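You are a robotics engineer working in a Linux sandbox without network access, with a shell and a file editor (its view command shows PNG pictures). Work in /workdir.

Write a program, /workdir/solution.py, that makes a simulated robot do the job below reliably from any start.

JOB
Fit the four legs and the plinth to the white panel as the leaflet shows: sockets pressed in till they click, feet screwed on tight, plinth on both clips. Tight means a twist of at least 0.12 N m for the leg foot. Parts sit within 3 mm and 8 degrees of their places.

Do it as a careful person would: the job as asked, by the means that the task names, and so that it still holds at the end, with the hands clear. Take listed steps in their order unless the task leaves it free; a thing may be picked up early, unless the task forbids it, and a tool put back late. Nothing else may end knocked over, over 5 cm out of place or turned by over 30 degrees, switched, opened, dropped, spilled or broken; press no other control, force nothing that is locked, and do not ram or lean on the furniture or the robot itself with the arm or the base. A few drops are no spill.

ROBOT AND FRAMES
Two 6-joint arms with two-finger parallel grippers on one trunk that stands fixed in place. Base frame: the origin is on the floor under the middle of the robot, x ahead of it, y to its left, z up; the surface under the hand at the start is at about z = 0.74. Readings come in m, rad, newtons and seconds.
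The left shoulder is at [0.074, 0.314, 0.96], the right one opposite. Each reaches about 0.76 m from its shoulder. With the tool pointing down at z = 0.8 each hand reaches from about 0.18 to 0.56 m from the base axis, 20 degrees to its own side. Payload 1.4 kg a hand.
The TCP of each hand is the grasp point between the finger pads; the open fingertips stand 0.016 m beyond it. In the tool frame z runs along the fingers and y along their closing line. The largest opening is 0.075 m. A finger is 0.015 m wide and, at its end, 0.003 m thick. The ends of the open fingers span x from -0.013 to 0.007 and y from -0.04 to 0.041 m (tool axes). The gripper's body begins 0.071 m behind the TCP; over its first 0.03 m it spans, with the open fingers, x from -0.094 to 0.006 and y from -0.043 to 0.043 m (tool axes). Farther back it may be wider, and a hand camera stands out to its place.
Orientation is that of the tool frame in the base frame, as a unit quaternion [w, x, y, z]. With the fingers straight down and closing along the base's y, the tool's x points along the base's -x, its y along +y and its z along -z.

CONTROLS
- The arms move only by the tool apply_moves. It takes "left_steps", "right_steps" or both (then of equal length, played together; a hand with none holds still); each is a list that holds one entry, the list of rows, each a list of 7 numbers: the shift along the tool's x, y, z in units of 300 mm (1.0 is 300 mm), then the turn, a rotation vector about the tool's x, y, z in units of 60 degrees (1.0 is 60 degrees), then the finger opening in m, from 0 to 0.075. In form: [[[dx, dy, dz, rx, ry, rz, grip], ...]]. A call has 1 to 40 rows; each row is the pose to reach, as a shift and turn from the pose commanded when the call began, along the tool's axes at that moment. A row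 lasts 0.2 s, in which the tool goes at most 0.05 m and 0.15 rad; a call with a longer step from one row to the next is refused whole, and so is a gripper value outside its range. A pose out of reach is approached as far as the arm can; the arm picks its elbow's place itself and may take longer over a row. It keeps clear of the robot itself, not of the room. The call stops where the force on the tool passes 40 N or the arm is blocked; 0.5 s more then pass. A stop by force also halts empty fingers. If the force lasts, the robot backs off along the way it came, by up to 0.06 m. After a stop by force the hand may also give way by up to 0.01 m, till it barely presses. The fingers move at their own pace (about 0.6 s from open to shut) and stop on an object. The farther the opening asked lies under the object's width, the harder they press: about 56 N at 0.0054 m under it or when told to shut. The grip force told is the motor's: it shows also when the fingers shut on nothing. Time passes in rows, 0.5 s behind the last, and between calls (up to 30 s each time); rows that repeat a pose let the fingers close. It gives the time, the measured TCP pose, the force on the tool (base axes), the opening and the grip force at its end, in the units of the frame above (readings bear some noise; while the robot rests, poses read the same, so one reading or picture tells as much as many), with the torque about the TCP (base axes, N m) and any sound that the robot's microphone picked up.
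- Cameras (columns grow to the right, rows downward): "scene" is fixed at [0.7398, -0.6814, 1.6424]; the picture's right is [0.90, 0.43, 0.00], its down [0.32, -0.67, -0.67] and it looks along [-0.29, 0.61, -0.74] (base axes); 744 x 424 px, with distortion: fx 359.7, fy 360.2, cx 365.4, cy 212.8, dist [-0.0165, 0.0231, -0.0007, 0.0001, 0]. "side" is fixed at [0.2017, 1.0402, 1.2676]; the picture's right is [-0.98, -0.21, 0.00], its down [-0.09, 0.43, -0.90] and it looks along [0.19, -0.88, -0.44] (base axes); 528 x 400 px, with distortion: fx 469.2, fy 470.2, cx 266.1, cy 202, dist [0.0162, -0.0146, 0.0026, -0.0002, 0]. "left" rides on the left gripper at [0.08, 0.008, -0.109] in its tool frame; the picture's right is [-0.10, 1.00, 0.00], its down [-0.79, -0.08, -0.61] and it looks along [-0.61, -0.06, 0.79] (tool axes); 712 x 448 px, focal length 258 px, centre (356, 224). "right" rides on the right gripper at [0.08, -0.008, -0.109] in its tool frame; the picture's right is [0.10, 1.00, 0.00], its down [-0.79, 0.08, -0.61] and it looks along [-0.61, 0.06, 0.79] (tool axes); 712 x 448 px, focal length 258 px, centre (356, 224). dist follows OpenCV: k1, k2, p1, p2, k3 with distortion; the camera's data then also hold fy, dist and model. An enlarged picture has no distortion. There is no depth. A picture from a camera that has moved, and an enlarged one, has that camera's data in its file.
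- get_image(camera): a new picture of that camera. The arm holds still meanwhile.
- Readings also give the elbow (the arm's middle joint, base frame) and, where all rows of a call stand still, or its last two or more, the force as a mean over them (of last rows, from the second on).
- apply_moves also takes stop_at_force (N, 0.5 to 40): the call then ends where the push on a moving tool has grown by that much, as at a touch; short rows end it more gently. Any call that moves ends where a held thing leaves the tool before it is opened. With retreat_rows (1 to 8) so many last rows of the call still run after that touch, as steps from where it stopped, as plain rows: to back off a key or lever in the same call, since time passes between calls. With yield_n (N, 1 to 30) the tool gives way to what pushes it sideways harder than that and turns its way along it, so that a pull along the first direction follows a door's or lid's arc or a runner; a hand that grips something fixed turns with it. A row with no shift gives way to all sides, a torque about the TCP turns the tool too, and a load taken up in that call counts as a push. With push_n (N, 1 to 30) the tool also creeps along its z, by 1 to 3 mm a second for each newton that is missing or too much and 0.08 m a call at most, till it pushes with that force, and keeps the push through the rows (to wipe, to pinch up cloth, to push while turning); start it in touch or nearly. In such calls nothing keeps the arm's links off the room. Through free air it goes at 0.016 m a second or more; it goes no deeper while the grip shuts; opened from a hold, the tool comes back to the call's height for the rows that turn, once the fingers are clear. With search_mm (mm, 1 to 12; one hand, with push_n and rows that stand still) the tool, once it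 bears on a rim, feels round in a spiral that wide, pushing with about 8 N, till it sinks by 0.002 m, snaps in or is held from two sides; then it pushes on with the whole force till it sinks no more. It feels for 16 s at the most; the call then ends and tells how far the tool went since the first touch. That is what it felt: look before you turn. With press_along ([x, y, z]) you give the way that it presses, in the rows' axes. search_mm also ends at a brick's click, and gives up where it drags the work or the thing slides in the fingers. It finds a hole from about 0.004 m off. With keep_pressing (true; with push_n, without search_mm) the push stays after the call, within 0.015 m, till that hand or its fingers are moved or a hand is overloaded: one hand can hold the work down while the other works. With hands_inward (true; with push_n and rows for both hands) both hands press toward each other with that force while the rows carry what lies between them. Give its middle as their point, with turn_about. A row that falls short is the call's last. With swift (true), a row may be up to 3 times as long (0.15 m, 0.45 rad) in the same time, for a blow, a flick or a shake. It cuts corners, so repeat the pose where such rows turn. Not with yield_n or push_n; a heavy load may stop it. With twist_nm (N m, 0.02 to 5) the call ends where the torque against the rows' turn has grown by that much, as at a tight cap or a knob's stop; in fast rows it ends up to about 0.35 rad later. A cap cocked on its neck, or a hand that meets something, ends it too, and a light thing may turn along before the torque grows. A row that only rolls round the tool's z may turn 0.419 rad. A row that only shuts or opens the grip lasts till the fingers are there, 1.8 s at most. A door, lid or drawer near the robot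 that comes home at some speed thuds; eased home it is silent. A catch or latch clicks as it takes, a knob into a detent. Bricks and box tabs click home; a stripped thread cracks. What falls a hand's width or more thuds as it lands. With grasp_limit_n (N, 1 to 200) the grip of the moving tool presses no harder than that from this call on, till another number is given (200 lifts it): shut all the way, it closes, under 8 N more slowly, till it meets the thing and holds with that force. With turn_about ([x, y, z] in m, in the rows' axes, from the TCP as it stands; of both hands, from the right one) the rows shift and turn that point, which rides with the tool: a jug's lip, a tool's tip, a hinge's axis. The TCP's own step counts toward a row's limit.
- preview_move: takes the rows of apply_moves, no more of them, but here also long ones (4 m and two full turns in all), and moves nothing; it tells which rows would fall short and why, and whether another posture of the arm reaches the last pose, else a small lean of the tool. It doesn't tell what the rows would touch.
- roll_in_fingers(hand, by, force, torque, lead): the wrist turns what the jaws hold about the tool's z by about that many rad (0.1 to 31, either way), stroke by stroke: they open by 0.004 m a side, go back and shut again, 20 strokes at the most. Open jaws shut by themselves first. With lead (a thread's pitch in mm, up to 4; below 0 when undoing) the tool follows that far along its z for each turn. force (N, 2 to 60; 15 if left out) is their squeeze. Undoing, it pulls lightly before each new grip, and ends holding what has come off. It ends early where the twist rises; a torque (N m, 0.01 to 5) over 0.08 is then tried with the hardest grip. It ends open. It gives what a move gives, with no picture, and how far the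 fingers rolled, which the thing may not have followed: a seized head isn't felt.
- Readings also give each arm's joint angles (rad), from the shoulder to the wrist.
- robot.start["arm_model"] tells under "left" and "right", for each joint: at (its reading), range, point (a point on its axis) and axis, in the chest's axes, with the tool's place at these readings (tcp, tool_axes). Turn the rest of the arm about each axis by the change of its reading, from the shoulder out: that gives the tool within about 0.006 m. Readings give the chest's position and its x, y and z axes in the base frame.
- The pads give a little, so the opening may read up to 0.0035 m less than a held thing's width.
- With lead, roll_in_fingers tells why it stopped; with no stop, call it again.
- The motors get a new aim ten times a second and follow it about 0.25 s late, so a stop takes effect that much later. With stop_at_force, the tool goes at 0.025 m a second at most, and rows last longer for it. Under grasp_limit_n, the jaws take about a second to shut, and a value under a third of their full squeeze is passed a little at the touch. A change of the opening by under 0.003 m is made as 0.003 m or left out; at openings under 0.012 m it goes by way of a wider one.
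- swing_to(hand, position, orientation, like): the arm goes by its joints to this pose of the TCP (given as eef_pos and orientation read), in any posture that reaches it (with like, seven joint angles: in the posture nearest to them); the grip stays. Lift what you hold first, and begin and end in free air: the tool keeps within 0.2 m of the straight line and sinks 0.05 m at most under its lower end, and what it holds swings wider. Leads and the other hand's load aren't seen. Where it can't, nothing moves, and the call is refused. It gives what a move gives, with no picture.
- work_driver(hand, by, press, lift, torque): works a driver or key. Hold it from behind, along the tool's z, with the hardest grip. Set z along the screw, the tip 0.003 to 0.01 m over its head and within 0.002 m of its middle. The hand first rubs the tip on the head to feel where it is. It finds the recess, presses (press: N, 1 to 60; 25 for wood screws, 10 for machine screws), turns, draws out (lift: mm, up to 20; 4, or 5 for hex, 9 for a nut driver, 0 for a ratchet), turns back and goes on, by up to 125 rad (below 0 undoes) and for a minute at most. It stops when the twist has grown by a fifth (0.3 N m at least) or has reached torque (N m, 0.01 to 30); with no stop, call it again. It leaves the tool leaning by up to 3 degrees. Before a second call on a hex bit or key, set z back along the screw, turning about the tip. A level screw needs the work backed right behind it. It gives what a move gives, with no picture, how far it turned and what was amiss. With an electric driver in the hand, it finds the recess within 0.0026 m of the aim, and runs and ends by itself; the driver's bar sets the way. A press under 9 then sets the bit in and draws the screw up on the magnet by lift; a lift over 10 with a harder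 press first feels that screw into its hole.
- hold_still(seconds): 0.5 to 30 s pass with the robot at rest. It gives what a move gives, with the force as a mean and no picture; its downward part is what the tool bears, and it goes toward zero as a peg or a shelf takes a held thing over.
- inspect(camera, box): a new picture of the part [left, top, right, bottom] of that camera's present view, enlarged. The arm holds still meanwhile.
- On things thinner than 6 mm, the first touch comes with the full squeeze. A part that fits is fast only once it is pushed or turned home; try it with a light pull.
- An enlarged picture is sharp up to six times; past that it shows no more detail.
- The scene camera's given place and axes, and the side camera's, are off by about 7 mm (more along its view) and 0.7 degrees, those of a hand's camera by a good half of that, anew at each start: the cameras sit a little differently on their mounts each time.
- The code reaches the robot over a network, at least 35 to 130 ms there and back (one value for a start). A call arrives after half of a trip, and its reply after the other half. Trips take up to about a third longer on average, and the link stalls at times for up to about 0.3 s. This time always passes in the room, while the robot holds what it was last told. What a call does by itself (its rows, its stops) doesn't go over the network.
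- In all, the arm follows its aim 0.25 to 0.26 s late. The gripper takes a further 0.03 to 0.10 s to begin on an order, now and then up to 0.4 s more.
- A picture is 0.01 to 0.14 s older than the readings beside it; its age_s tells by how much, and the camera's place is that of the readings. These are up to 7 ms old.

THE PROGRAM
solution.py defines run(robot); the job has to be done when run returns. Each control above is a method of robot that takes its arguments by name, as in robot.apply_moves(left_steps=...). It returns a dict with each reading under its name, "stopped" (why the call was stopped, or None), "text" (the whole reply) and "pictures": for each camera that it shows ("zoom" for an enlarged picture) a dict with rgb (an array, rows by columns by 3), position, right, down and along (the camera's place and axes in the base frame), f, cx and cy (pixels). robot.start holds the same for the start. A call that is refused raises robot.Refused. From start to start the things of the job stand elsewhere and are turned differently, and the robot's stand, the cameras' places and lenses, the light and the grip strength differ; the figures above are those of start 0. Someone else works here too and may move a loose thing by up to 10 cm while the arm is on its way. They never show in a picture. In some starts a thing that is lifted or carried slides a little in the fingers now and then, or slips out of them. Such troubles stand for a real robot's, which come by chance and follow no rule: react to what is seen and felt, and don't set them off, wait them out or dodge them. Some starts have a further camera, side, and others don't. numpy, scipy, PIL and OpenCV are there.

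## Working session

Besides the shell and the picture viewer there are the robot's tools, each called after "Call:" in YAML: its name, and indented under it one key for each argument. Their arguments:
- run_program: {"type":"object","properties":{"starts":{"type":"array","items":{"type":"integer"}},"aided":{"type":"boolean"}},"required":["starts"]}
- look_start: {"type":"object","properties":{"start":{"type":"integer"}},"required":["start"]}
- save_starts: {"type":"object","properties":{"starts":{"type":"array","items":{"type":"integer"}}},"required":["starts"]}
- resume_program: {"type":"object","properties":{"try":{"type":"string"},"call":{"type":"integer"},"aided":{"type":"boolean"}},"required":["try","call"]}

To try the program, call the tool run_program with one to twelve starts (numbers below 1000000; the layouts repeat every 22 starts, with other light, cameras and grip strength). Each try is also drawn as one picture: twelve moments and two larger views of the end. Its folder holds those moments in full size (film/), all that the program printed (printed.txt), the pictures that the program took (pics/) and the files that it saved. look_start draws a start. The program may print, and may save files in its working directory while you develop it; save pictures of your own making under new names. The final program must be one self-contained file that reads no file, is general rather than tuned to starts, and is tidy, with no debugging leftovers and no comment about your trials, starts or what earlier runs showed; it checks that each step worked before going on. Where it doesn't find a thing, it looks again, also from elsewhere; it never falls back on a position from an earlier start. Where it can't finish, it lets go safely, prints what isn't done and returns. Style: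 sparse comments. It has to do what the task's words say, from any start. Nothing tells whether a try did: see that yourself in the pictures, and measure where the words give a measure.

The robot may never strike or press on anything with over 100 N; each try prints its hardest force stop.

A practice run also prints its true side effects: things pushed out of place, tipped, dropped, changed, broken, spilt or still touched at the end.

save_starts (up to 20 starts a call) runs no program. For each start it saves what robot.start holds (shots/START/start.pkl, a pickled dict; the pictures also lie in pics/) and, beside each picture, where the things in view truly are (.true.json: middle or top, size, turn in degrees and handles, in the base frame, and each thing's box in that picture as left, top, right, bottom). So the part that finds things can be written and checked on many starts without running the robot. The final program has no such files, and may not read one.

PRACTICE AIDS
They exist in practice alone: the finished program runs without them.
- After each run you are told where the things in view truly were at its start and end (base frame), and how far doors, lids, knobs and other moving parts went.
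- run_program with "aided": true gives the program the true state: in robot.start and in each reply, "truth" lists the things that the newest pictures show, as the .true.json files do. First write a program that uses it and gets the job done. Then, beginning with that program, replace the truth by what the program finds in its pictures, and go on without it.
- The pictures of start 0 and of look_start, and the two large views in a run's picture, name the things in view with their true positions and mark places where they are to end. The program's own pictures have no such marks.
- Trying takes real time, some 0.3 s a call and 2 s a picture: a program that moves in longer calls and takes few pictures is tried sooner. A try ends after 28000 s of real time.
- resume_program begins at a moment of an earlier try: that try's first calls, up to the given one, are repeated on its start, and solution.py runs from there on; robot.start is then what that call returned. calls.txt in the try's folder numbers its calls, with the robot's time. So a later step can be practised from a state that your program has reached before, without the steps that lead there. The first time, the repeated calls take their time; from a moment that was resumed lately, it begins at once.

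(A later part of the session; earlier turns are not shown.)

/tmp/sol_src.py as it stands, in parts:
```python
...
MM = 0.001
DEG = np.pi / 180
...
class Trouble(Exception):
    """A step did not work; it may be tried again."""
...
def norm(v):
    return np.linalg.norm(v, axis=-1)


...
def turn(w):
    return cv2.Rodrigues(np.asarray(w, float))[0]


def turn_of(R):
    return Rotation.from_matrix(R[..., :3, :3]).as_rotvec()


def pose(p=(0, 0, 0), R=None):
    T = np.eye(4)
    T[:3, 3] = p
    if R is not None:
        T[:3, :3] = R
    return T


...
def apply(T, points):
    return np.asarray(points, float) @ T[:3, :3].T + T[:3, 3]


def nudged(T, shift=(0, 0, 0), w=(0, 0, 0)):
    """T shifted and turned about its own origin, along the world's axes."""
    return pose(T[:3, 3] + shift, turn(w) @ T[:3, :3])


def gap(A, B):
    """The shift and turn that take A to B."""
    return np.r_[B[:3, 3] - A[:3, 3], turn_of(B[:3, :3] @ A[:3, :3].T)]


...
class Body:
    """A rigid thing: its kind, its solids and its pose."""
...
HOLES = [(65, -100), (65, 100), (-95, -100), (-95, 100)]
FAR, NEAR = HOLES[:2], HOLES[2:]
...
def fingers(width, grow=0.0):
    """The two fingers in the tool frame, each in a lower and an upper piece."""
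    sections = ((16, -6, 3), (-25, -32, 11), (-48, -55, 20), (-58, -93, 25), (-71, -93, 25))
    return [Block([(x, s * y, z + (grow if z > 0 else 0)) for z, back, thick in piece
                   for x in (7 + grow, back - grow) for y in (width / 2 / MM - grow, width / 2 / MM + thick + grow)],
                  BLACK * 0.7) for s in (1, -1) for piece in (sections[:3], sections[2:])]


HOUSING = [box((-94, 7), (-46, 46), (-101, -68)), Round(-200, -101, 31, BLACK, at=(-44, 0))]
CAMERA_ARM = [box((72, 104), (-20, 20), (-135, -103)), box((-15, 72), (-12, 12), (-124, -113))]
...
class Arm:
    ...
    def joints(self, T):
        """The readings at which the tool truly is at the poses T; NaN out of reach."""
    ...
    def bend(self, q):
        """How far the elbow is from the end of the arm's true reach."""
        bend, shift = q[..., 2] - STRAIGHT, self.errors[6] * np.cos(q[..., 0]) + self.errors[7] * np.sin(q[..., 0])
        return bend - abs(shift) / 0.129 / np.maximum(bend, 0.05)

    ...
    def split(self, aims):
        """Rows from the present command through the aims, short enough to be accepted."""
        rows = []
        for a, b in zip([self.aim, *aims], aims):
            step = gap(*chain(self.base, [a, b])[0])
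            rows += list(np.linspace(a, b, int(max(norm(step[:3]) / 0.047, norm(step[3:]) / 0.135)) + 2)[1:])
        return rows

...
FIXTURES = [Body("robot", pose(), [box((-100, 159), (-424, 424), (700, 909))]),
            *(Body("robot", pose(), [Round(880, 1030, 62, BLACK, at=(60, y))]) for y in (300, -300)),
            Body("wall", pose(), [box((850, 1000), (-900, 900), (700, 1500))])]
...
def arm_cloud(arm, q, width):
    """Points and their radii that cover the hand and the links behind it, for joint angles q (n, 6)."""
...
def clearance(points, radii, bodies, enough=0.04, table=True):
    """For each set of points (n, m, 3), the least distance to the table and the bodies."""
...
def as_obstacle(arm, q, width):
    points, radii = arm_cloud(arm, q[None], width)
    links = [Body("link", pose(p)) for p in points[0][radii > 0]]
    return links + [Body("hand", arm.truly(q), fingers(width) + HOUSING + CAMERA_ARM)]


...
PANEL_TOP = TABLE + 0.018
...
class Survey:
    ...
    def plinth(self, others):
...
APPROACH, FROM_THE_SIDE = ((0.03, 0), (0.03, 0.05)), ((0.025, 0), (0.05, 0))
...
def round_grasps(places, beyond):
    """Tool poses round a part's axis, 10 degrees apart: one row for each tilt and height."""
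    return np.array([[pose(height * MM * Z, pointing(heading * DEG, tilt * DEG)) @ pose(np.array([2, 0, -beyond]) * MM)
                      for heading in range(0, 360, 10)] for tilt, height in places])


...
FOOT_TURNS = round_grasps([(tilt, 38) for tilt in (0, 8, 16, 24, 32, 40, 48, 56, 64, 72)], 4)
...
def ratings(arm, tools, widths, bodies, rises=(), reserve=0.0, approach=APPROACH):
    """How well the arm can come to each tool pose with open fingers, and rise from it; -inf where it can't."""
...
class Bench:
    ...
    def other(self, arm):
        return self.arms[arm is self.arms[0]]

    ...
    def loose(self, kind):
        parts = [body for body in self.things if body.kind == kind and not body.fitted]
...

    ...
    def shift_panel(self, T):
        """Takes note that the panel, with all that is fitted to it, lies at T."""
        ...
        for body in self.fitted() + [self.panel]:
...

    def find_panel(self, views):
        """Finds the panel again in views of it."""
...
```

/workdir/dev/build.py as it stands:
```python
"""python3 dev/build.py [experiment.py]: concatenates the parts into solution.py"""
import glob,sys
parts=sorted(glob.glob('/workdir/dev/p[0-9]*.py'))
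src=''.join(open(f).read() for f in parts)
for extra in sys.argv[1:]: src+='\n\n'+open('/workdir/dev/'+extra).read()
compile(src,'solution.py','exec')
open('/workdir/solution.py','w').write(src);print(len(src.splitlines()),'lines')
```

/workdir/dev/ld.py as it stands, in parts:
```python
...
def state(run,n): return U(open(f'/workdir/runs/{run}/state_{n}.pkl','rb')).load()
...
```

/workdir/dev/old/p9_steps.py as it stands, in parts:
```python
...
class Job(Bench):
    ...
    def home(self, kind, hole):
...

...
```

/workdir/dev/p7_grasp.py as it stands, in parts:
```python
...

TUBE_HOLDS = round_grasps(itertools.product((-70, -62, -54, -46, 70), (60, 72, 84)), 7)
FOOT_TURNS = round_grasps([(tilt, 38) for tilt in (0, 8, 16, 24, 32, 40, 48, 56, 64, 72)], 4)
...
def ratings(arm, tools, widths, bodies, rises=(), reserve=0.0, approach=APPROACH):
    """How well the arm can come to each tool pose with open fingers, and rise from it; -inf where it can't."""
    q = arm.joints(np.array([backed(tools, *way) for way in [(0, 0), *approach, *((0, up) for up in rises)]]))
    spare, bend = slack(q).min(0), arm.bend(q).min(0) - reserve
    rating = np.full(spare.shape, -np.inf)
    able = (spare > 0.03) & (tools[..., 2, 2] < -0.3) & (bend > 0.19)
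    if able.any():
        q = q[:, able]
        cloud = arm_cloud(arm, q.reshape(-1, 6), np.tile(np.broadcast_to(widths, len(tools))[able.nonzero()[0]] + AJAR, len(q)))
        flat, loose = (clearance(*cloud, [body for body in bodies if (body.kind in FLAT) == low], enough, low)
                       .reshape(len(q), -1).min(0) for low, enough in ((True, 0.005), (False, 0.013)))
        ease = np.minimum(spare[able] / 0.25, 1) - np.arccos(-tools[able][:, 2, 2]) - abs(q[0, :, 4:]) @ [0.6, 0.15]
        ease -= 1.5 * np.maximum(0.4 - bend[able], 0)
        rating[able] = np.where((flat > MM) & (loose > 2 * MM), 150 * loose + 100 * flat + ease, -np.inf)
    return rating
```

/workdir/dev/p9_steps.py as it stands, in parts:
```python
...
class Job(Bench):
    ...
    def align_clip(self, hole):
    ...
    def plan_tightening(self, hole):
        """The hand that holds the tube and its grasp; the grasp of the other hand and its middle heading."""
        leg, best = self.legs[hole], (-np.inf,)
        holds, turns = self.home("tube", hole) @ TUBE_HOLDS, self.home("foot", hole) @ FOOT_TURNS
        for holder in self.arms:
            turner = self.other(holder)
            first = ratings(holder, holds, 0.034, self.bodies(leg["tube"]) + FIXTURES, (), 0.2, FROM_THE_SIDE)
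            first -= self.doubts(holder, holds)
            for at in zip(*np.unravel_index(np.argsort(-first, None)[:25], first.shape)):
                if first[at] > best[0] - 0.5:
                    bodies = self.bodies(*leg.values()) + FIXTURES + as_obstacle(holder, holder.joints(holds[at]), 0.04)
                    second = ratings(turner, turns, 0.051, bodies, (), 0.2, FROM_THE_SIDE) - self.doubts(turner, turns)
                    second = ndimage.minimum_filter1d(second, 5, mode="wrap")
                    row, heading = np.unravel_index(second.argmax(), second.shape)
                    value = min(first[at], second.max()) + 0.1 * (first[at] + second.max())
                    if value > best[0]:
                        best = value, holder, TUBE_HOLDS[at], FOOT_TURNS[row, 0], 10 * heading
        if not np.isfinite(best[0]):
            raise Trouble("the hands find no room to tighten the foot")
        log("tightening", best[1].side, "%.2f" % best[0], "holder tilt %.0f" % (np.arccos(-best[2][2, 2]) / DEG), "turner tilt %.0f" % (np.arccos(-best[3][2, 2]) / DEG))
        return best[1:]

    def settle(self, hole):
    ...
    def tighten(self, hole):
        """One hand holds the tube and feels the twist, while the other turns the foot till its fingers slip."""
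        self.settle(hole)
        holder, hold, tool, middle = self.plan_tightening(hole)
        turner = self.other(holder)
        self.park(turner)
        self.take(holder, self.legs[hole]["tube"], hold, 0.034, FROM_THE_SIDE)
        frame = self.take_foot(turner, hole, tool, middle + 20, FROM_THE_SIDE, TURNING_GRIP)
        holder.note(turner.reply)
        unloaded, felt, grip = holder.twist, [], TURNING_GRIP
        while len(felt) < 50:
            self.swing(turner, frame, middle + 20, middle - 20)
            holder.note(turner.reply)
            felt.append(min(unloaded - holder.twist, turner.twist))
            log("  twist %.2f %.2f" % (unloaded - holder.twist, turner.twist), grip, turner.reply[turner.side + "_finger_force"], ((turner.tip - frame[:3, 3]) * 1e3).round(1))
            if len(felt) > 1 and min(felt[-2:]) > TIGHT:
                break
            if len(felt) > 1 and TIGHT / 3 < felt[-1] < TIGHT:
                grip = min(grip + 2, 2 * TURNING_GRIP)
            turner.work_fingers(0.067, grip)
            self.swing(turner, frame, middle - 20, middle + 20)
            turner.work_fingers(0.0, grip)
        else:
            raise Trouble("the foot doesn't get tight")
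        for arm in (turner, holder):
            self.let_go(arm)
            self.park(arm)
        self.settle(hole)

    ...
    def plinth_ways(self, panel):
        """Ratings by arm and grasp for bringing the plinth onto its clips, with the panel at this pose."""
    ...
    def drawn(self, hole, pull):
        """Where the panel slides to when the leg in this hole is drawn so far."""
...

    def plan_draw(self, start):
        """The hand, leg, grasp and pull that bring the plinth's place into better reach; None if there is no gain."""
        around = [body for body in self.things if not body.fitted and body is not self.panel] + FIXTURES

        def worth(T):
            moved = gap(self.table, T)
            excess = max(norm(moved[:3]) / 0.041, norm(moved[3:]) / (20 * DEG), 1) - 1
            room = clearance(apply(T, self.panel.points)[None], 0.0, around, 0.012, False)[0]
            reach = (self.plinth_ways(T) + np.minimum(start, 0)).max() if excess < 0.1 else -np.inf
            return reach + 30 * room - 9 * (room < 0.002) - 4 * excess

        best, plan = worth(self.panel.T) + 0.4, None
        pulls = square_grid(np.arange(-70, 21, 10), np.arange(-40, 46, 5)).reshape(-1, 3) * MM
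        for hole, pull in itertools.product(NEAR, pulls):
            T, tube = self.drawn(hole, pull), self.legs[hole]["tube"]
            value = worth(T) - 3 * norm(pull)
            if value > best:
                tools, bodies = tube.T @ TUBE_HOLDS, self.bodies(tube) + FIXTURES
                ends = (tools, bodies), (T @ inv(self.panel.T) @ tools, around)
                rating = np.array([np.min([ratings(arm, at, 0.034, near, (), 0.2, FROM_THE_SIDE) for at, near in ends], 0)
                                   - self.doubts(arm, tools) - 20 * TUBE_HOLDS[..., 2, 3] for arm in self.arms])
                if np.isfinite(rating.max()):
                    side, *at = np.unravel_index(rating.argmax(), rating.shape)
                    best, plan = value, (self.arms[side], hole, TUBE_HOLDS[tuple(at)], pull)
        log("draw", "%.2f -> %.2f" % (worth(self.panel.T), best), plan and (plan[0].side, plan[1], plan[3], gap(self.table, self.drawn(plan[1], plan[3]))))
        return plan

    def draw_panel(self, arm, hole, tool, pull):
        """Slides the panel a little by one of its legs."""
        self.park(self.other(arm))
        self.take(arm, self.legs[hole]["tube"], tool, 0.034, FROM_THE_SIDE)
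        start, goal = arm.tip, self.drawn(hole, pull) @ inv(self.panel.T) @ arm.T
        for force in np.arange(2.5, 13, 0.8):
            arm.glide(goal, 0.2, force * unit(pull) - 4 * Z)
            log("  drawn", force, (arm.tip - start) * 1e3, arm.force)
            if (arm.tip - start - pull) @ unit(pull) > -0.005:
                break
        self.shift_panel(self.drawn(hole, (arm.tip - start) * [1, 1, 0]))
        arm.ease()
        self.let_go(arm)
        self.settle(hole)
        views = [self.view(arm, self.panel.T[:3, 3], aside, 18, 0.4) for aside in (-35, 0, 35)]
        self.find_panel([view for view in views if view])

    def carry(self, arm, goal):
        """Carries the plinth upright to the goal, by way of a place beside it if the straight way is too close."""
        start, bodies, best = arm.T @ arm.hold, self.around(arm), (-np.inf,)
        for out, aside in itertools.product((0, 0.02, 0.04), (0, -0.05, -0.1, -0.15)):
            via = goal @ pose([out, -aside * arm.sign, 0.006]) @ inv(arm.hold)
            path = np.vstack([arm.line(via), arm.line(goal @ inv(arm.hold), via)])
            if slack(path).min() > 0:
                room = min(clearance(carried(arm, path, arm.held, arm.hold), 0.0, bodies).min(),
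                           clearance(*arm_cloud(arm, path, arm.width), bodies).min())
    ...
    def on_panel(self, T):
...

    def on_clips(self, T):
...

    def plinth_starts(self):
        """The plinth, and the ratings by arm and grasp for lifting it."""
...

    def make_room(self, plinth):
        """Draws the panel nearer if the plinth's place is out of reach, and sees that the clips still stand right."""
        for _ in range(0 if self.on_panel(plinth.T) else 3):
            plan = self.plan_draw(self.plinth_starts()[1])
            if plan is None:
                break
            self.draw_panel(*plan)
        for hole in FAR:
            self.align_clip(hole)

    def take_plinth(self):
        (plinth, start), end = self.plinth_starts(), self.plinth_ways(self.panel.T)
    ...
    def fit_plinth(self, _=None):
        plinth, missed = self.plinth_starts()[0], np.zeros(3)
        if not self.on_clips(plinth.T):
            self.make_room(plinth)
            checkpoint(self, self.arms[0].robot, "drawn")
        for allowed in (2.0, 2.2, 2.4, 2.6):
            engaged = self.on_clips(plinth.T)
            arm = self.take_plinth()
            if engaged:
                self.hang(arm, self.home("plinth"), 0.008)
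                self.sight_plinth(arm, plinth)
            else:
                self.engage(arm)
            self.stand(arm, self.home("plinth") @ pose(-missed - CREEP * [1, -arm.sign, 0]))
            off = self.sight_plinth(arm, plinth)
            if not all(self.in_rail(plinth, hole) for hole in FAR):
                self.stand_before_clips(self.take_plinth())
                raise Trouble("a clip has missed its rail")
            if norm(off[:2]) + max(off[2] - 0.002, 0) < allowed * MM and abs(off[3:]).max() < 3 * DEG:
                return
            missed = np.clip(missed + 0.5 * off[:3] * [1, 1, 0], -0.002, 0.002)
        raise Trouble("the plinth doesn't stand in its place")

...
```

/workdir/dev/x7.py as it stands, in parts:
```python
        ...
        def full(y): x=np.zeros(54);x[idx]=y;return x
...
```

```bash
cd /workdir/dev; python3 - <<'E'
import re
def sub(f,a,b):
    s=open(f).read();assert s.count(a)==1,(f,a,s.count(a));open(f,'w').write(s.replace(a,b))
sub('p7_grasp.py','(bend > 0.19)','(bend > 0.19 - 0.75 * reserve)')
sub('p7_grasp.py','ease -= 1.5 * np.maximum(0.4 - bend[able], 0)','ease -= 1.5 * np.maximum(0.4 - bend[able], 0) + 12 * np.maximum(0.19 - bend[able], 0)')
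sub('p9_steps.py','''    def plan_draw(self, start):
        """The hand, leg, grasp and pull that bring the plinth's place into better reach; None if there is no gain."""''','''    def plan_draw(self, reach):
        """The hand, leg, grasp and pull that bring the panel to where reach rates it best; None if there is no gain."""''')
sub('p9_steps.py','''            reach = (self.plinth_ways(T) + np.minimum(start, 0)).max() if excess < 0.1 else -np.inf
            return reach + 30 * room - 9 * (room < 0.002) - 4 * excess''','''            return reach(T) + 30 * room - 9 * (room < 0.002) - 4 * excess if excess < 0.1 else -np.inf''')
sub('p9_steps.py','''    def make_room(self, plinth):
        """Draws the panel nearer if the plinth's place is out of reach, and sees that the clips still stand right."""
        for _ in range(0 if self.on_panel(plinth.T) else 3):
            plan = self.plan_draw(self.plinth_starts()[1])
            if plan is None:
                break
            self.draw_panel(*plan)
        for hole in FAR:
            self.align_clip(hole)

''','')
sub('p9_steps.py','''        plinth, missed = self.plinth_starts()[0], np.zeros(3)
        if not self.on_clips(plinth.T):
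            self.make_room(plinth)
''','''        (plinth, start), missed = self.plinth_starts(), np.zeros(3)
        if not self.on_panel(plinth.T):
            self.draw_nearer(lambda T: (self.plinth_ways(T) + np.minimum(start, 0)).max())
        if not self.on_clips(plinth.T):
            for hole in FAR:
                self.align_clip(hole)
''')
sub('p9_steps.py','''        self.find_panel([view for view in views if view])

''','''        self.find_panel([view for view in views if view])

    def draw_nearer(self, reach):
        for _ in range(3):
            if plan := self.plan_draw(reach):
                self.draw_panel(*plan)
            else:
                break

''')
sub('p9_steps.py','''        holder, hold, tool, middle = self.plan_tightening(hole)
        turner = self.other(holder)
''','''        value, *plan = self.plan_tightening(hole)
        if value < 0.3:
            self.draw_nearer(lambda T: -40 * max(norm(apply(T, np.r_[hole, 0] * MM) - arm.base) for arm in self.arms))
            value, *plan = self.plan_tightening(hole)
        if not plan:
            raise Trouble("the hands find no room to tighten the foot")
        holder, hold, tool, middle = plan
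        turner = self.other(holder)
''')
sub('p9_steps.py','''        if not np.isfinite(best[0]):
            raise Trouble("the hands find no room to tighten the foot")
        log("tightening", best[1].side, "%.2f" % best[0], "holder tilt %.0f" % (np.arccos(-best[2][2, 2]) / DEG), "turner tilt %.0f" % (np.arccos(-best[3][2, 2]) / DEG))
        return best[1:]
''','''        log("tightening", "%.2f" % best[0], best[1:] and (best[1].side, "holder tilt %.0f" % (np.arccos(-best[2][2, 2]) / DEG), "turner tilt %.0f" % (np.arccos(-best[3][2, 2]) / DEG)))
        return best
''')
sub('p9_steps.py','"""The hand that holds the tube and its grasp; the grasp of the other hand and its middle heading."""','"""A rating; the hand that holds the tube and its grasp; the grasp of the other hand and its middle heading."""')
E
grep -h "^tightening" ../runs/045_*/log.txt ../runs/052_*/log.txt
cat > t_reach.py <<'E'
exec(open('ld.py').read())
def log(*a): pass
run='054_start11'
n=[int(l.split()[2]) for l in open(f'/workdir/runs/{run}/log.txt') if l.startswith('== checkpoint') and 'fit_clip' in l][-1]
B=state(run,n)[0]
for h in HOLES:
    f=Body('foot',B.home('foot',h));f.fitted=True;B.legs[h]['foot']=f
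B.things=[b for b in B.things if b.kind not in('foot','block','high block')]+[l['foot'] for l in B.legs.values()]
leaf=[b for b in B.things if b.kind=='leaflet'][0];L0=leaf.T.copy();P0=B.panel.T.copy()
for x,y in eval(sys.argv[1]):
    row=[]
    for sh in (0.015,0,-0.015,-0.03):
        T=pose([x,y,PANEL_TOP]);leaf.T=nudged(L0,T[:3,3]-P0[:3,3]);B.shift_panel(T);B.table=B.panel.T.copy()
        for a in B.arms: a.errors=np.zeros(17);a.errors[6]=sh;a.errors[7]=-a.sign*sh*0.2
        t=''
        for hole in FAR:
            v=B.plan_tightening(hole)[0];t+='%4.1f'%v
            if v<0.3:
                p=B.plan_draw(lambda T: -40 * max(norm(apply(T, np.r_[hole, 0] * MM) - arm.base) for arm in B.arms))
                if p: B.shift_panel(B.drawn(p[1],p[3]));t+='>%4.1f'%B.plan_tightening(hole)[0]
            t+=' '
        pl,start=B.plinth_starts();p=B.plan_draw(lambda T: (B.plinth_ways(T) + np.minimum(start, 0)).max())
        w=B.plinth_ways(B.drawn(p[1],p[3]) if p else B.panel.T)
        row.append('%s P%5.1f %s'%(t,np.minimum(w,start).max(),'d' if p else ' '))
    print(x,y,' | '.join(row),flush=True)
E
cd ..; python3 dev/build.py h.py; cd dev; head -5 tools.py; (time python3 t_reach.py "[(0.46,-0.1),(0.46,-0.05),(0.41,-0.1)]" > /tmp/r1) 2>&1 | grep real & python3 t_reach.py "[(0.46,0.1),(0.46,0.05),(0.46,0)]" > /tmp/r2; wait; cat /tmp/r1 /tmp/r2
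```

```text
tightening right 2.12 holder tilt 54 turner tilt 56
tightening left 2.14 holder tilt 54 turner tilt 56
tightening left 2.10 holder tilt 54 turner tilt 72
tightening left 2.06 holder tilt 54 turner tilt 40
tightening right 2.41 holder tilt 46 turner tilt 40
tightening left 2.34 holder tilt 46 turner tilt 48
tightening left 2.44 holder tilt 46 turner tilt 40
tightening right 2.03 holder tilt 54 turner tilt 64
tightening left 1.95 holder tilt 54 turner tilt 64
tightening left 2.27 holder tilt 46 turner tilt 48
tightening left 2.37 holder tilt 46 turner tilt 64
tightening left 2.20 holder tilt 46 turner tilt 40
tightening right 1.86 holder tilt 54 turner tilt 64
tightening left 2.07 holder tilt 54 turner tilt 56
tightening left 2.05 holder tilt 54 turner tilt 72
tightening right 2.28 holder tilt 46 turner tilt 40
tightening right 2.12 holder tilt 46 turner tilt 40
tightening left 2.40 holder tilt 46 turner tilt 56
tightening right 2.35 holder tilt 46 turner tilt 48
tightening right 2.07 holder tilt 54 turner tilt 56
tightening left 2.10 holder tilt 54 turner tilt 72
tightening right 2.40 holder tilt 46 turner tilt 56
tightening left 2.32 holder tilt 46 turner tilt 40
tightening right 2.03 holder tilt 54 turner tilt 64
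tightening left 1.96 holder tilt 54 turner tilt 64
tightening left 2.28 holder tilt 46 turner tilt 48
tightening left 2.38 holder tilt 46 turner tilt 64
tightening right 2.07 holder tilt 46 turner tilt 56
tightening left 2.09 holder tilt 54 turner tilt 64
tightening right 2.44 holder tilt 46 turner tilt 48
tightening left 2.33 holder tilt 46 turner tilt 40
2553 lines
import glob,json,pickle,sys,time
import numpy as np,cv2
src=''.join(open(f).read() for f in sorted(glob.glob('/workdir/dev/p[0-9]*.py')))
exec(compile(src,'sol','exec'))
open('/tmp/sol_src.py','w').write(src)
real	1m27.041s
0.46 -0.1 -inf> 0.8  2.1  P  2.2   | -inf> 0.7  2.1  P  2.1   | -inf> 0.6  0.6  P  1.8   | -inf>-inf -inf> 1.1  P -0.1 d
0.46 -0.05  1.8  2.1  P  2.2 d |  1.8  1.9  P  2.2 d |  1.8  1.5  P  1.8 d |  1.4  1.2  P  0.6 d
0.41 -0.1 -inf> 1.7  2.3  P  2.4   | -inf> 1.6  2.3  P  2.4   | -inf> 0.9  2.1  P  2.3   | -inf> 0.8  1.9  P  2.1  
0.46 0.1  1.9  2.1  P  1.6 d |  2.0  2.1  P  1.6 d | -inf> 1.9  1.8  P  0.8   | -inf> 1.8  1.8  P -inf  
0.46 0.05  2.1  2.1  P  2.0 d |  1.9  2.1  P  2.0 d |  1.5  2.1  P  0.7 d |  1.2  1.4  P -inf  
0.46 0  2.0  2.0  P  2.1 d |  2.0  2.0  P  2.1 d |  2.0  2.0  P  1.9 d |  1.7  1.7  P  0.7 d
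```

```bash
cd /workdir/dev; grep -c "^  twist" ../runs/045_*/log.txt ../runs/052_*/log.txt; grep -h "^  twist\|^tightening" ../runs/052_start7/log.txt | cut -c1-70 | head -40; cat > t_tight.py <<'E'
exec(open('ld.py').read())
def log(*a): pass
run='054_start11'
n=[int(l.split()[2]) for l in open(f'/workdir/runs/{run}/log.txt') if l.startswith('== checkpoint') and 'fit_clip' in l][-1]
B=state(run,n)[0]
for h in HOLES:
    f=Body('foot',B.home('foot',h));f.fitted=True;B.legs[h]['foot']=f
B.things=[b for b in B.things if b.kind not in('foot','block','high block')]+[l['foot'] for l in B.legs.values()]
leaf=[b for b in B.things if b.kind=='leaflet'][0]
x,y=eval(sys.argv[1])
T=pose([x,y,PANEL_TOP]);leaf.T=nudged(leaf.T,T[:3,3]-B.panel.T[:3,3]);B.shift_panel(T);B.table=B.panel.T.copy()
for a in B.arms: a.errors=np.zeros(17)
hole=FAR[0];leg=B.legs[hole];self=B
places=list(itertools.product((-70, -62, -54, -46,-38, 54, 62, 70), (48,60, 72, 84,96)))
TH=round_grasps(places,7)
holds, turns = self.home("tube", hole) @ TH, self.home("foot", hole) @ FOOT_TURNS
for holder in self.arms:
    turner = self.other(holder)
    first = ratings(holder, holds, 0.034, self.bodies(leg["tube"]) + FIXTURES, (), 0.2, FROM_THE_SIDE)
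    for at in zip(*np.unravel_index(np.argsort(-first, None)[:70], first.shape)):
        if np.isfinite(first[at]):
            bodies = self.bodies(*leg.values()) + FIXTURES + as_obstacle(holder, holder.joints(holds[at]), 0.04)
            second = ratings(turner, turns, 0.051, bodies, (), 0.2, FROM_THE_SIDE)
            o=[ndimage.minimum_filter1d(second, k, mode="wrap") for k in (1,3,5)]
            if np.isfinite(o[1].max()): print(holder.side,places[at[0]],at[1]*10,'%.1f'%first[at],[('%.1f'%s.max(),*(np.array(np.unravel_index(s.argmax(),s.shape))*[8,10]).tolist()) for s in o])
E
python3 t_tight.py "(0.46,-0.1)"; echo;  python3 t_tight.py "(0.41,-0.1)"
```

```text
../runs/045_start11/log.txt:0
../runs/045_start2/log.txt:12
../runs/045_start5/log.txt:13
../runs/045_start8/log.txt:13
../runs/052_start11/log.txt:12
../runs/052_start3/log.txt:0
../runs/052_start5/log.txt:11
../runs/052_start7/log.txt:14
tightening right 2.07 holder tilt 46 turner tilt 56
  twist 0.05 0.11 12 11.8 [ 1.7  1.1 -1.5]
  twist 0.31 0.36 12 12.8 [ 2.4  1.5 -1.1]
  twist 0.33 0.37 12 10.0 [3.  1.2 0. ]
tightening left 2.09 holder tilt 54 turner tilt 64
  twist -0.04 0.13 12 13.3 [-0.1  0.9 -0.6]
  twist 0.19 0.32 12 9.0 [0.1 1.8 0.9]
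  twist 0.21 0.34 14 10.5 [-0.2  1.6 -0.8]
  twist 0.21 0.27 14 9.2 [-0.6  0.4 -1.2]
tightening right 2.44 holder tilt 46 turner tilt 48
  twist 0.05 0.21 12 13.4 [-1.   1.5 -4. ]
  twist 0.37 0.51 12 11.9 [ 0.1  2.4 -3.4]
  twist 0.29 0.45 12 10.1 [ 0.5  0.9 -3.3]
tightening left 2.33 holder tilt 46 turner tilt 40
  twist 0.04 0.16 12 12.2 [ 1.3  0.5 -0.7]
  twist 0.18 0.28 12 11.3 [ 0.6  1.3 -0.3]
  twist 0.36 0.49 14 10.9 [ 0.6  2.  -0.4]
  twist 0.28 0.39 14 9.0 [4.3 5.7 0.7]
right (-38, 72) 270 1.4 [('1.5', 64, 290), ('-0.9', 56, 300), ('-inf', 0, 0)]
right (-38, 60) 250 0.7 [('1.4', 64, 290), ('0.9', 64, 300), ('0.4', 72, 310)]
right (-38, 60) 260 0.6 [('2.0', 64, 290), ('1.2', 64, 300), ('0.5', 64, 310)]

right (-38, 72) 270 1.5 [('1.5', 64, 290), ('0.8', 56, 300), ('-inf', 0, 0)]
right (-38, 60) 260 0.8 [('2.0', 64, 290), ('1.5', 56, 300), ('0.6', 56, 310)]
right (-38, 60) 250 0.8 [('1.6', 56, 290), ('1.1', 56, 300), ('0.3', 72, 310)]
```

```bash
cd /workdir/dev; cat >> t_tight.py <<'E'
holder,turner=B.arms
first = ratings(holder, holds, 0.034, self.bodies(leg["tube"]) + FIXTURES, (), 0.2, FROM_THE_SIDE)
free=ratings(turner, turns, 0.051, self.bodies(*leg.values()) + FIXTURES, (), 0.2, FROM_THE_SIDE)
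for r in range(10): print(r*8,[h*10 for h in range(36) if np.isfinite(free[r,h])])
for at in zip(*np.unravel_index(np.argsort(-first, None)[:14], first.shape)):
    if np.isfinite(first[at]):
        ob=as_obstacle(holder, holder.joints(holds[at]), 0.04)
        out=[]
        for part in (ob[:3],ob[3:-1],ob[-1:]):
            second = ratings(turner, turns, 0.051, part, (), 0.2, FROM_THE_SIDE)
            out.append(int((np.isfinite(second)&np.isfinite(free)).sum()))
        print(places[at[0]],at[1]*10,'%.1f'%first[at],out,np.isfinite(free).sum(),holder.joints(holds[at]).round(2))
E
python3 t_tight.py "(0.41,-0.1)"
```

```text
right (-38, 72) 270 1.5 [('1.5', 64, 290), ('0.8', 56, 300), ('-inf', 0, 0)]
right (-38, 60) 260 0.8 [('2.0', 64, 290), ('1.5', 56, 300), ('0.6', 56, 310)]
right (-38, 60) 250 0.8 [('1.6', 56, 290), ('1.1', 56, 300), ('0.3', 72, 310)]
0 [260]
8 [0, 10, 20, 30, 40, 50, 60, 70, 80, 310, 320, 330, 340, 350]
16 [0, 10, 20, 30, 40, 50, 60, 70, 80, 90, 300, 310, 320, 330, 340, 350]
24 [0, 10, 20, 30, 40, 50, 60, 70, 80, 90, 300, 310, 320, 330, 340, 350]
32 [0, 10, 20, 30, 40, 50, 60, 70, 80, 90, 300, 310, 320, 330, 340, 350]
40 [0, 10, 20, 30, 40, 50, 60, 70, 80, 90, 300, 310, 320, 330, 340, 350]
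48 [20, 30, 40, 50, 60, 70, 80, 90, 300, 310, 320, 330, 340]
56 [20, 30, 40, 50, 60, 70, 80, 300, 310, 320, 330, 340]
64 [20, 30, 40, 50, 300, 310, 320, 330, 340]
72 [20, 30, 40, 50, 310, 320, 330, 340]
(70, 72) 300 1.9 [84, 105, 2] 121 [-0.83  0.95 -0.06 -2.12 -0.21 -0.06]
(70, 72) 320 1.9 [72, 99, 4] 121 [-0.93  0.95 -0.07 -2.11  0.21  0.1 ]
(70, 72) 290 1.8 [92, 108, 2] 121 [-0.78  0.98 -0.12 -2.06 -0.42 -0.15]
(70, 72) 310 1.8 [80, 103, 3] 121 [-0.88  0.94 -0.04 -2.14  0.    0.02]
(62, 60) 310 1.6 [64, 99, 0] 121 [-0.88  0.97 -0.18 -1.89 -0.    0.02]
(62, 60) 320 1.5 [59, 92, 0] 121 [-0.92  0.98 -0.2  -1.86  0.19  0.12]
(62, 60) 330 1.4 [52, 92, 0] 121 [-0.97  1.   -0.27 -1.79  0.38  0.23]
(70, 84) 310 1.4 [79, 103, 3] 121 [-0.88  0.91 -0.04 -2.11  0.    0.02]
(62, 72) 310 1.3 [64, 98, 0] 121 [-0.88  0.94 -0.18 -1.86 -0.    0.02]
(62, 60) 300 1.3 [69, 100, 0] 121 [-0.84  0.98 -0.19 -1.87 -0.19 -0.09]
(70, 84) 300 1.2 [83, 103, 2] 121 [-0.83  0.92 -0.06 -2.09 -0.21 -0.06]
(70, 72) 330 1.2 [65, 102, 4] 121 [-0.98  0.98 -0.13 -2.04  0.42  0.18]
(70, 84) 320 1.2 [71, 98, 4] 121 [-0.93  0.92 -0.07 -2.08  0.21  0.1 ]
(62, 72) 300 1.2 [69, 99, 0] 121 [-0.84  0.95 -0.2  -1.84 -0.19 -0.09]
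```

```bash
cd /workdir/dev; cat >> t_tight.py <<'E'
print()
for pl,hd in (((70,72),290),((70,60),290),((70,72),310),((76,84),300),((76,72),300)):
    H=self.home("tube", hole)@round_grasps([pl],7)[0,hd//10]
    print(pl,hd,ratings(holder,H[None,None],0.034,self.bodies(leg["tube"]) + FIXTURES, (), 0.2, FROM_THE_SIDE))
    for r in (1,3,5):
        hs=[30,32,34,0,2,4,6,8]
        q=turner.joints(turns[r,hs]);cloud=arm_cloud(turner,q,np.full(len(q),0.069))
        print('  ',r*8,[ (clearance(*cloud,[Body('hand',H,s)],0.03,False)*1e3).round().astype(int).tolist() for s in (fingers(0.04)+HOUSING,CAMERA_ARM)])
E
python3 t_tight.py "(0.41,-0.1)" | tail -20
```

```text
(70, 72) 290 [[1.7866]]
   8 [[6, -7, -5, -9, -8, -12, -13, -11], [30, 30, 30, 30, 30, 30, 30, 30]]
   24 [[-6, -9, -13, -14, -10, -10, -7, -8], [30, 30, 30, 30, 30, 30, 30, 30]]
   40 [[-27, -15, -16, -15, -10, -5, -3, 0], [30, 30, 30, 30, 30, 30, 30, 30]]
(70, 60) 290 [[0.9773]]
   8 [[9, -3, -4, -8, -7, -9, -9, -7], [30, 30, 30, 30, 30, 30, 30, 30]]
   24 [[1, -6, -8, -9, -7, -7, -5, -6], [30, 30, 30, 30, 30, 30, 30, 30]]
   40 [[-25, -10, -14, -14, -9, -5, -1, 0], [30, 30, 30, 30, 30, 30, 30, 30]]
(70, 72) 310 [[1.7695]]
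   8 [[6, 6, -7, -5, -9, -8, -12, -13], [30, 30, 30, 30, 30, 30, 30, 30]]
   24 [[-6, -6, -9, -13, -14, -10, -10, -7], [30, 30, 30, 30, 30, 30, 30, 30]]
   40 [[-27, -27, -15, -16, -15, -10, -5, -3], [30, 30, 30, 30, 30, 30, 30, 30]]
(76, 84) 300 [[-inf]]
   8 [[12, 3, -4, -4, -3, -5, -9, -9], [30, 30, 30, 30, 30, 30, 30, 30]]
   24 [[0, -4, -5, -9, -6, -6, -3, -4], [30, 30, 30, 30, 30, 30, 30, 30]]
   40 [[-20, -8, -11, -12, -7, -6, -4, -3], [30, 29, 30, 30, 30, 30, 30, 30]]
(76, 72) 300 [[-inf]]
   8 [[20, 9, -2, 1, -1, -3, -4, -3], [30, 30, 30, 30, 30, 30, 30, 30]]
   24 [[12, 0, -4, -5, -4, -5, 0, -2], [30, 30, 30, 30, 30, 30, 30, 30]]
   40 [[-30, -5, -9, -9, -8, -3, 2, 4], [30, 30, 30, 30, 30, 30, 30, 30]]
```

```bash
cd /workdir/dev; python3 - <<'E'
import pickle
s=pickle.load(open('/workdir/shots/0/start.pkl','rb'))
print([j['range'] for j in s['arm_model']['right']['joints']] if 'joints' in s['arm_model']['right'] else s['arm_model']['right'])
E
cat > t_tight2.py <<'E'
exec(open('ld.py').read())
def log(*a): pass
run='054_start11'
n=[int(l.split()[2]) for l in open(f'/workdir/runs/{run}/log.txt') if l.startswith('== checkpoint') and 'fit_clip' in l][-1]
B=state(run,n)[0]
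for h in HOLES:
    f=Body('foot',B.home('foot',h));f.fitted=True;B.legs[h]['foot']=f
B.things=[b for b in B.things if b.kind not in('foot','block','high block')]+[l['foot'] for l in B.legs.values()]
leaf=[b for b in B.things if b.kind=='leaflet'][0];L0=leaf.T.copy();P0=B.panel.T.copy()
for a in B.arms: a.errors=np.zeros(17)
if len(sys.argv)>1:
    exec(sys.argv[1])
for x in (0.46,0.435,0.41,0.385):
    row=[]
    for y in (-0.1,-0.085,-0.07,-0.05,0,0.1):
        T=pose([x,y,PANEL_TOP]);leaf.T=nudged(L0,np.r_[max(x,0.41),y,PANEL_TOP]-P0[:3,3]);B.shift_panel(T)
        p=B.plan_tightening(FAR[0]);row.append('%4.1f(%s %2.0f %2.0f)'%(p[0],p[1].side[0],np.arccos(-p[2][2,2])/DEG,np.arccos(-p[3][2,2])/DEG) if p[1:] else '     -       ')
    print(x,*row,flush=True)
E
python3 t_tight2.py > /tmp/r1 & python3 t_tight2.py "TUBE_HOLDS = round_grasps(itertools.product((-70, -62, -54, -46,-42,-38,-34,-30, 70), (54,60,66, 72,78, 84)), 7)" > /tmp/r2; wait; cat /tmp/r1; echo; cat /tmp/r2
```

```text
{'at': [0.62116, 0.41137, 0.0, 1.40359, 1.31982, 1.57516, 0.61628], 'range': [[-2.58309, 3.01942], [-1.53589, 2.05949], [0.0, 0.0], [0.03491, 3.05433], [-1.53589, 1.53589], [0.03491, 3.10669], [-2.05949, 2.05949]], 'point': [[0.06, -0.3, -0.0409], [0.0763, -0.2883, 0.0], [0.0763, -0.2883, 0.0], [0.1621, -0.2269, 0.242], [0.3672, -0.0801, 0.241], [0.3998, -0.0569, 0.1672], [0.3679, -0.0799, 0.1317]], 'axis': [[0.0, 0.0, 1.0], [-0.5819, 0.8133, 0.0], [0.0, 0.0, 0.0], [-0.5819, 0.8133, 0.0], [-0.5819, 0.8133, 0.0], [-0.8132, -0.5819, -0.0068], [0.008, 0.0004, -1.0]], 'slides': [False, False, False, False, False, False, False], 'tcp': [0.325, -0.08, 0.0003], 'tool_axes': [[-1.0, -0.0049, -0.008], [-0.0049, 1.0, 0.0004], [0.008, 0.0004, -1.0]]}
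0.46      -         0.7(r 46 64)  1.3(r 46 64)  1.8(r 46 72)  2.0(r 54 64)  2.0(r 46 56)
0.435      -         0.9(r 46 64)  1.3(r 46 64)  1.8(r 46 72)  2.0(r 54 64)  1.9(r 46 56)
0.41      -         1.0(r 46 64)  1.4(r 46 64)  1.8(r 46 48)  2.1(r 54 56)  2.0(r 46 56)
0.385  0.7(l 70 40)  1.1(r 46 64)  1.4(r 46 64)  1.8(r 46 48)  2.1(r 54 56)  2.3(r 46 56)

0.46      -         0.9(r 38 56)  1.4(r 42 56)  1.9(r 46 72)  1.9(r 46 72)  2.1(r 46 64)
0.435      -         1.3(r 42 56)  1.3(r 42 56)  1.8(r 46 72)  2.3(r 46 64)  2.0(r 46 64)
0.41      -         1.2(r 42 56)  1.2(r 42 56)  1.8(r 46 72)  1.8(r 42 56)  2.2(r 42 56)
0.385  1.0(l 70 48)  1.3(r 42 48)  1.6(r 42 48)  1.8(r 46 48)  1.8(r 42 56)  2.3(r 42 56)
```

```bash
cd /workdir/dev; ls ../runs | sed 's/.*start//' | sort -n | uniq -c | tr '\n' ';'; df -h /workdir | tail -1; du -sh ../runs; python3 - <<'E'
def sub(f,a,b):
    s=open(f).read();assert s.count(a)==1,(f,a,s.count(a));open(f,'w').write(s.replace(a,b))
sub('p9_steps.py','''        if value < 0.3:
            self.draw_nearer(lambda T: -40 * max(norm(apply(T, np.r_[hole, 0] * MM) - arm.base) for arm in self.arms))
''','''        if value < 1:
            self.draw_nearer(lambda T: -np.abs(apply(T, np.r_[hole, 0] * MM)) @ [15, 45, 0])
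''')
sub('p7_grasp.py','(-70, -62, -54, -46, 70)','(-70, -62, -54, -46, -40, 70)')
s=open('t_reach.py').read().replace('v<0.3','v<1').replace('lambda T: -40 * max(norm(apply(T, np.r_[hole, 0] * MM) - arm.base) for arm in B.arms)','lambda T: -np.abs(apply(T, np.r_[hole, 0] * MM)) @ [15, 45, 0]').replace("t+='>%4.1f'%B.plan_tightening(hole)[0]","t+='>%4.1f%s'%(B.plan_tightening(hole)[0],(gap(B.table,B.panel.T)[[0,1,5]]*[1e3,1e3,57]).round().astype(int))")
open('t_reach.py','w').write(s)
E
python3 t_reach.py "[(0.46,-0.1),(0.46,-0.05)]" > /tmp/r1 & python3 t_reach.py "[(0.41,-0.1),(0.46,0.1)]" > /tmp/r2; wait; cat /tmp/r1 /tmp/r2
```

```text
      7 0;      3 1;      7 2;     35 3;      4 5;      2 6;      2 7;      8 8;      1 9;      2 10;      4 11;      3 13;      1 14;      1 17;      2 19;/dev/vda        252G  6.0G   76G   8% /
4.4G	../runs
0.46 -0.1 -inf> 1.8[-17  39  -4]  1.8  P  1.7 d | -inf> 1.8[-17  39  -4]  1.6  P  1.5 d | -inf> 1.6[-17  39  -4]  1.6  P -inf   | -inf> 1.5[-17  39  -4]  0.7>-inf[-42   3  -1]  P -inf  
0.46 -0.05  1.8  2.1  P  2.2 d |  1.8  1.9  P  2.2 d |  1.8  1.5  P  1.8 d |  1.4  1.2  P  0.6 d
0.41 -0.1 -inf> 1.8[-17  39  -4]  2.1  P  2.2   | -inf> 1.8[-17  39  -4]  2.1  P  2.0   | -inf> 1.8[-17  39  -4]  2.1  P  1.7   | -inf> 1.8[-17  39  -4]  1.6  P  1.1 d
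0.46 0.1  1.9  2.1  P  1.6 d |  2.0  2.1  P  1.6 d | -inf> 2.0[-35   9  -9]  1.8  P  0.8 d | -inf> 1.7[-35   9  -9]  1.8  P -inf  
```

```bash
cd /workdir/dev; python3 - <<'E'
def sub(f,a,b):
    s=open(f).read();assert s.count(a)==1,(f,a,s.count(a));open(f,'w').write(s.replace(a,b))
sub('p9_steps.py','np.argsort(-first, None)[:25]','np.argsort(-first, None)')
s=open('t_reach.py').read()
s=s.replace("for x,y in eval","PL=[(b,b.T.copy()) for b in B.things if b.kind in('plinth','rest')]\nfor x,y in eval").replace("    row=[]\n","    row=[]\n    for b,T0 in PL: b.T=nudged(T0,[0,min(y-0.02,0),0])\n")
open('t_reach.py','w').write(s)
E
python3 t_reach.py "[(0.46,-0.1),(0.46,-0.05)]" > /tmp/r1 & python3 t_reach.py "[(0.41,0.1),(0.46,0.1)]" > /tmp/r2; wait; cat /tmp/r1 /tmp/r2
```

```text
0.46 -0.1  2.1  1.9  P  2.2 d |  2.1  2.0  P  2.1 d |  2.0 -inf> 2.0[-35  -9   9]  P -inf   | -inf> 2.1[-17  39  -4]  0.7>-inf[-42   3  -1]  P -inf  
0.46 -0.05  2.1  2.1  P  2.2 d |  2.1  1.9  P  2.2 d |  2.1  1.5  P  1.8 d |  1.4  1.2  P  0.6 d
0.41 0.1  2.3  2.1  P  2.3 d |  2.0  2.1  P  2.3 d |  1.9  2.1  P  2.0 d |  1.7  2.1  P  0.8 d
0.46 0.1  1.9  2.1  P  1.6 d |  2.0  2.1  P  1.6 d | -inf> 2.0[-35   9  -9]  1.8  P  0.8 d | -inf> 1.7[-35   9  -9]  1.8  P -inf  
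```

```bash
cd /workdir/dev; cat > t_pl.py <<'E'
exec(open('ld.py').read())
def log(*a): pass
run='054_start11'
n=[int(l.split()[2]) for l in open(f'/workdir/runs/{run}/log.txt') if l.startswith('== checkpoint') and 'fit_clip' in l][-1]
B=state(run,n)[0]
pl=B.loose('plinth')[0];rest=[b for b in B.things if b.kind=='rest'][0];print(pl.T[:3,3],turn_of(pl.T)/DEG,pl.middle)
B.things=[pl,rest]
if len(sys.argv)>1: exec(sys.argv[1])
for s in range(20):
    th={}
    for f in glob.glob(f'../shots/{s}/pics/*.true.json'):
        for t in json.load(open(f))['things']: th[t['name']]=t
    t=th['plinth board'];yaw=(t['yaw']+90)
    yaw=(yaw+90)%180-90 if 0 else t['yaw']
    R=turn(Z*((t['yaw']+90)%180-90+float(0))*DEG)
    pl.T=pose(np.r_[t['centre'][:2],pl.T[2,3]]-R@[0.008,0,0],R);rest.T=pl.T.copy()
    row=[]
    for sh in (0.02,0,-0.015,-0.03):
        for a in B.arms: a.errors=np.zeros(17);a.errors[6]=sh;a.errors[7]=-a.sign*sh*0.2
        st=B.plinth_starts()[1][1];row.append(' '.join('%4.1f'%v if np.isfinite(v) else '  - ' for v in st[np.argsort(-st)[:3]])+' k%s'%np.argsort(-st)[:3])
    print(s,t['centre'][:2],t['yaw'],' | '.join(row))
E
python3 t_pl.py
```

```text
[ 0.4895 -0.3914  0.7483] [ -0.8734  -0.5223 -87.6439] [ 0.49   -0.3943  0.8208]
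0 [0.483, -0.346] 176.0   -    -    -  k[0 1 2] |   -    -    -  k[0 1 2] |   -    -    -  k[0 1 2] |   -    -    -  k[0 1 2]
1 [0.51, -0.488] 167.0   -    -    -  k[0 1 2] |   -    -    -  k[0 1 2] |   -    -    -  k[0 1 2] |   -    -    -  k[0 1 2]
2 [0.455, -0.43] -172.0  2.7  2.4  2.2 k[ 8  9 10] |  2.5  2.4  2.2 k[ 8  9 10] |  2.4  2.3  2.2 k[ 9  8 10] |  2.3  2.1  2.1 k[ 9 10  8]
3 [0.495, -0.309] 175.0   -    -    -  k[0 1 2] |   -    -    -  k[0 1 2] |   -    -    -  k[0 1 2] |   -    -    -  k[0 1 2]
4 [0.415, -0.456] -180.0  2.7  2.5  2.4 k[8 7 9] |  2.6  2.4  2.3 k[8 0 9] |  2.5  2.4  2.3 k[8 0 9] |  2.3  2.3  2.1 k[ 8  9 10]
5 [0.569, -0.392] 177.0   -    -    -  k[0 1 2] |   -    -    -  k[0 1 2] |   -    -    -  k[0 1 2] |   -    -    -  k[0 1 2]
6 [0.486, -0.499] 165.0   -    -    -  k[0 1 2] |   -    -    -  k[0 1 2] |   -    -    -  k[0 1 2] |   -    -    -  k[0 1 2]
7 [0.441, -0.384] 178.0  2.6  2.6  2.3 k[0 7 8] |  2.5  2.4  2.1 k[0 7 8] |  2.4  1.9  1.6 k[0 8 9] |   -    -    -  k[0 1 2]
8 [0.502, -0.448] -179.0  2.0  1.9  1.8 k[ 9  8 10] |  1.7  1.6  1.4 k[ 9 10 11] |  1.3  1.2   -  k[10 11  0] |   -    -    -  k[0 1 2]
9 [0.521, -0.52] 171.0   -    -    -  k[0 1 2] |   -    -    -  k[0 1 2] |   -    -    -  k[0 1 2] |   -    -    -  k[0 1 2]
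10 [0.486, -0.448] -177.0  2.3  2.2  2.1 k[ 9  8 10] |  2.1  2.0  2.0 k[ 9 10  8] |  1.8  1.8  1.6 k[ 9 10 11] |  1.4  1.3  1.1 k[10 11 12]
11 [0.496, -0.395] -177.0  2.0  1.8  1.6 k[ 8  9 10] |  1.6  1.3  1.1 k[ 9 10 11] |   -    -    -  k[0 1 2] |   -    -    -  k[0 1 2]
12 [0.434, -0.375] 176.0  2.7  2.6  2.2 k[0 7 8] |  2.5  2.5  2.0 k[0 7 8] |  2.4  2.4  1.9 k[0 7 8] |   -    -    -  k[0 1 2]
13 [0.439, -0.395] -162.0  2.8  2.5  2.4 k[8 7 9] |  2.8  2.4  2.2 k[ 8  9 10] |  2.7  2.4  2.2 k[ 8  9 10] |  2.6  2.4  2.2 k[ 8  9 10]
14 [0.543, -0.483] -160.0  2.5  2.3  2.1 k[ 9 10 11] |  2.5  2.3  2.1 k[ 9 10 11] |  2.3  2.2  2.1 k[10  9 11] |  2.1  2.0  1.9 k[11 10 12]
15 [0.442, -0.525] -169.0  2.8  2.5  2.3 k[ 8  9 10] |  2.8  2.5  2.3 k[ 8  9 10] |  2.6  2.5  2.3 k[ 8  9 10] |  2.4  2.3  2.2 k[ 9  8 10]
16 [0.46, -0.351] 173.0  2.5  2.5  1.8 k[0 7 8] |   -    -    -  k[0 1 2] |   -    -    -  k[0 1 2] |   -    -    -  k[0 1 2]
17 [0.587, -0.332] -155.0  2.1  2.0  1.8 k[10 11 12] |  1.9  1.8  1.7 k[11 12 10] |  1.7  1.6   -  k[12 13  0] |   -    -    -  k[0 1 2]
18 [0.541, -0.424] 177.0   -    -    -  k[0 1 2] |   -    -    -  k[0 1 2] |   -    -    -  k[0 1 2] |   -    -    -  k[0 1 2]
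19 [0.482, -0.495] 175.0  2.0  1.9  1.9 k[ 9  8 10] |  1.7  1.6  1.5 k[ 9 10 11] |  1.3  1.2   -  k[10 11  0] |   -    -    -  k[0 1 2]
```

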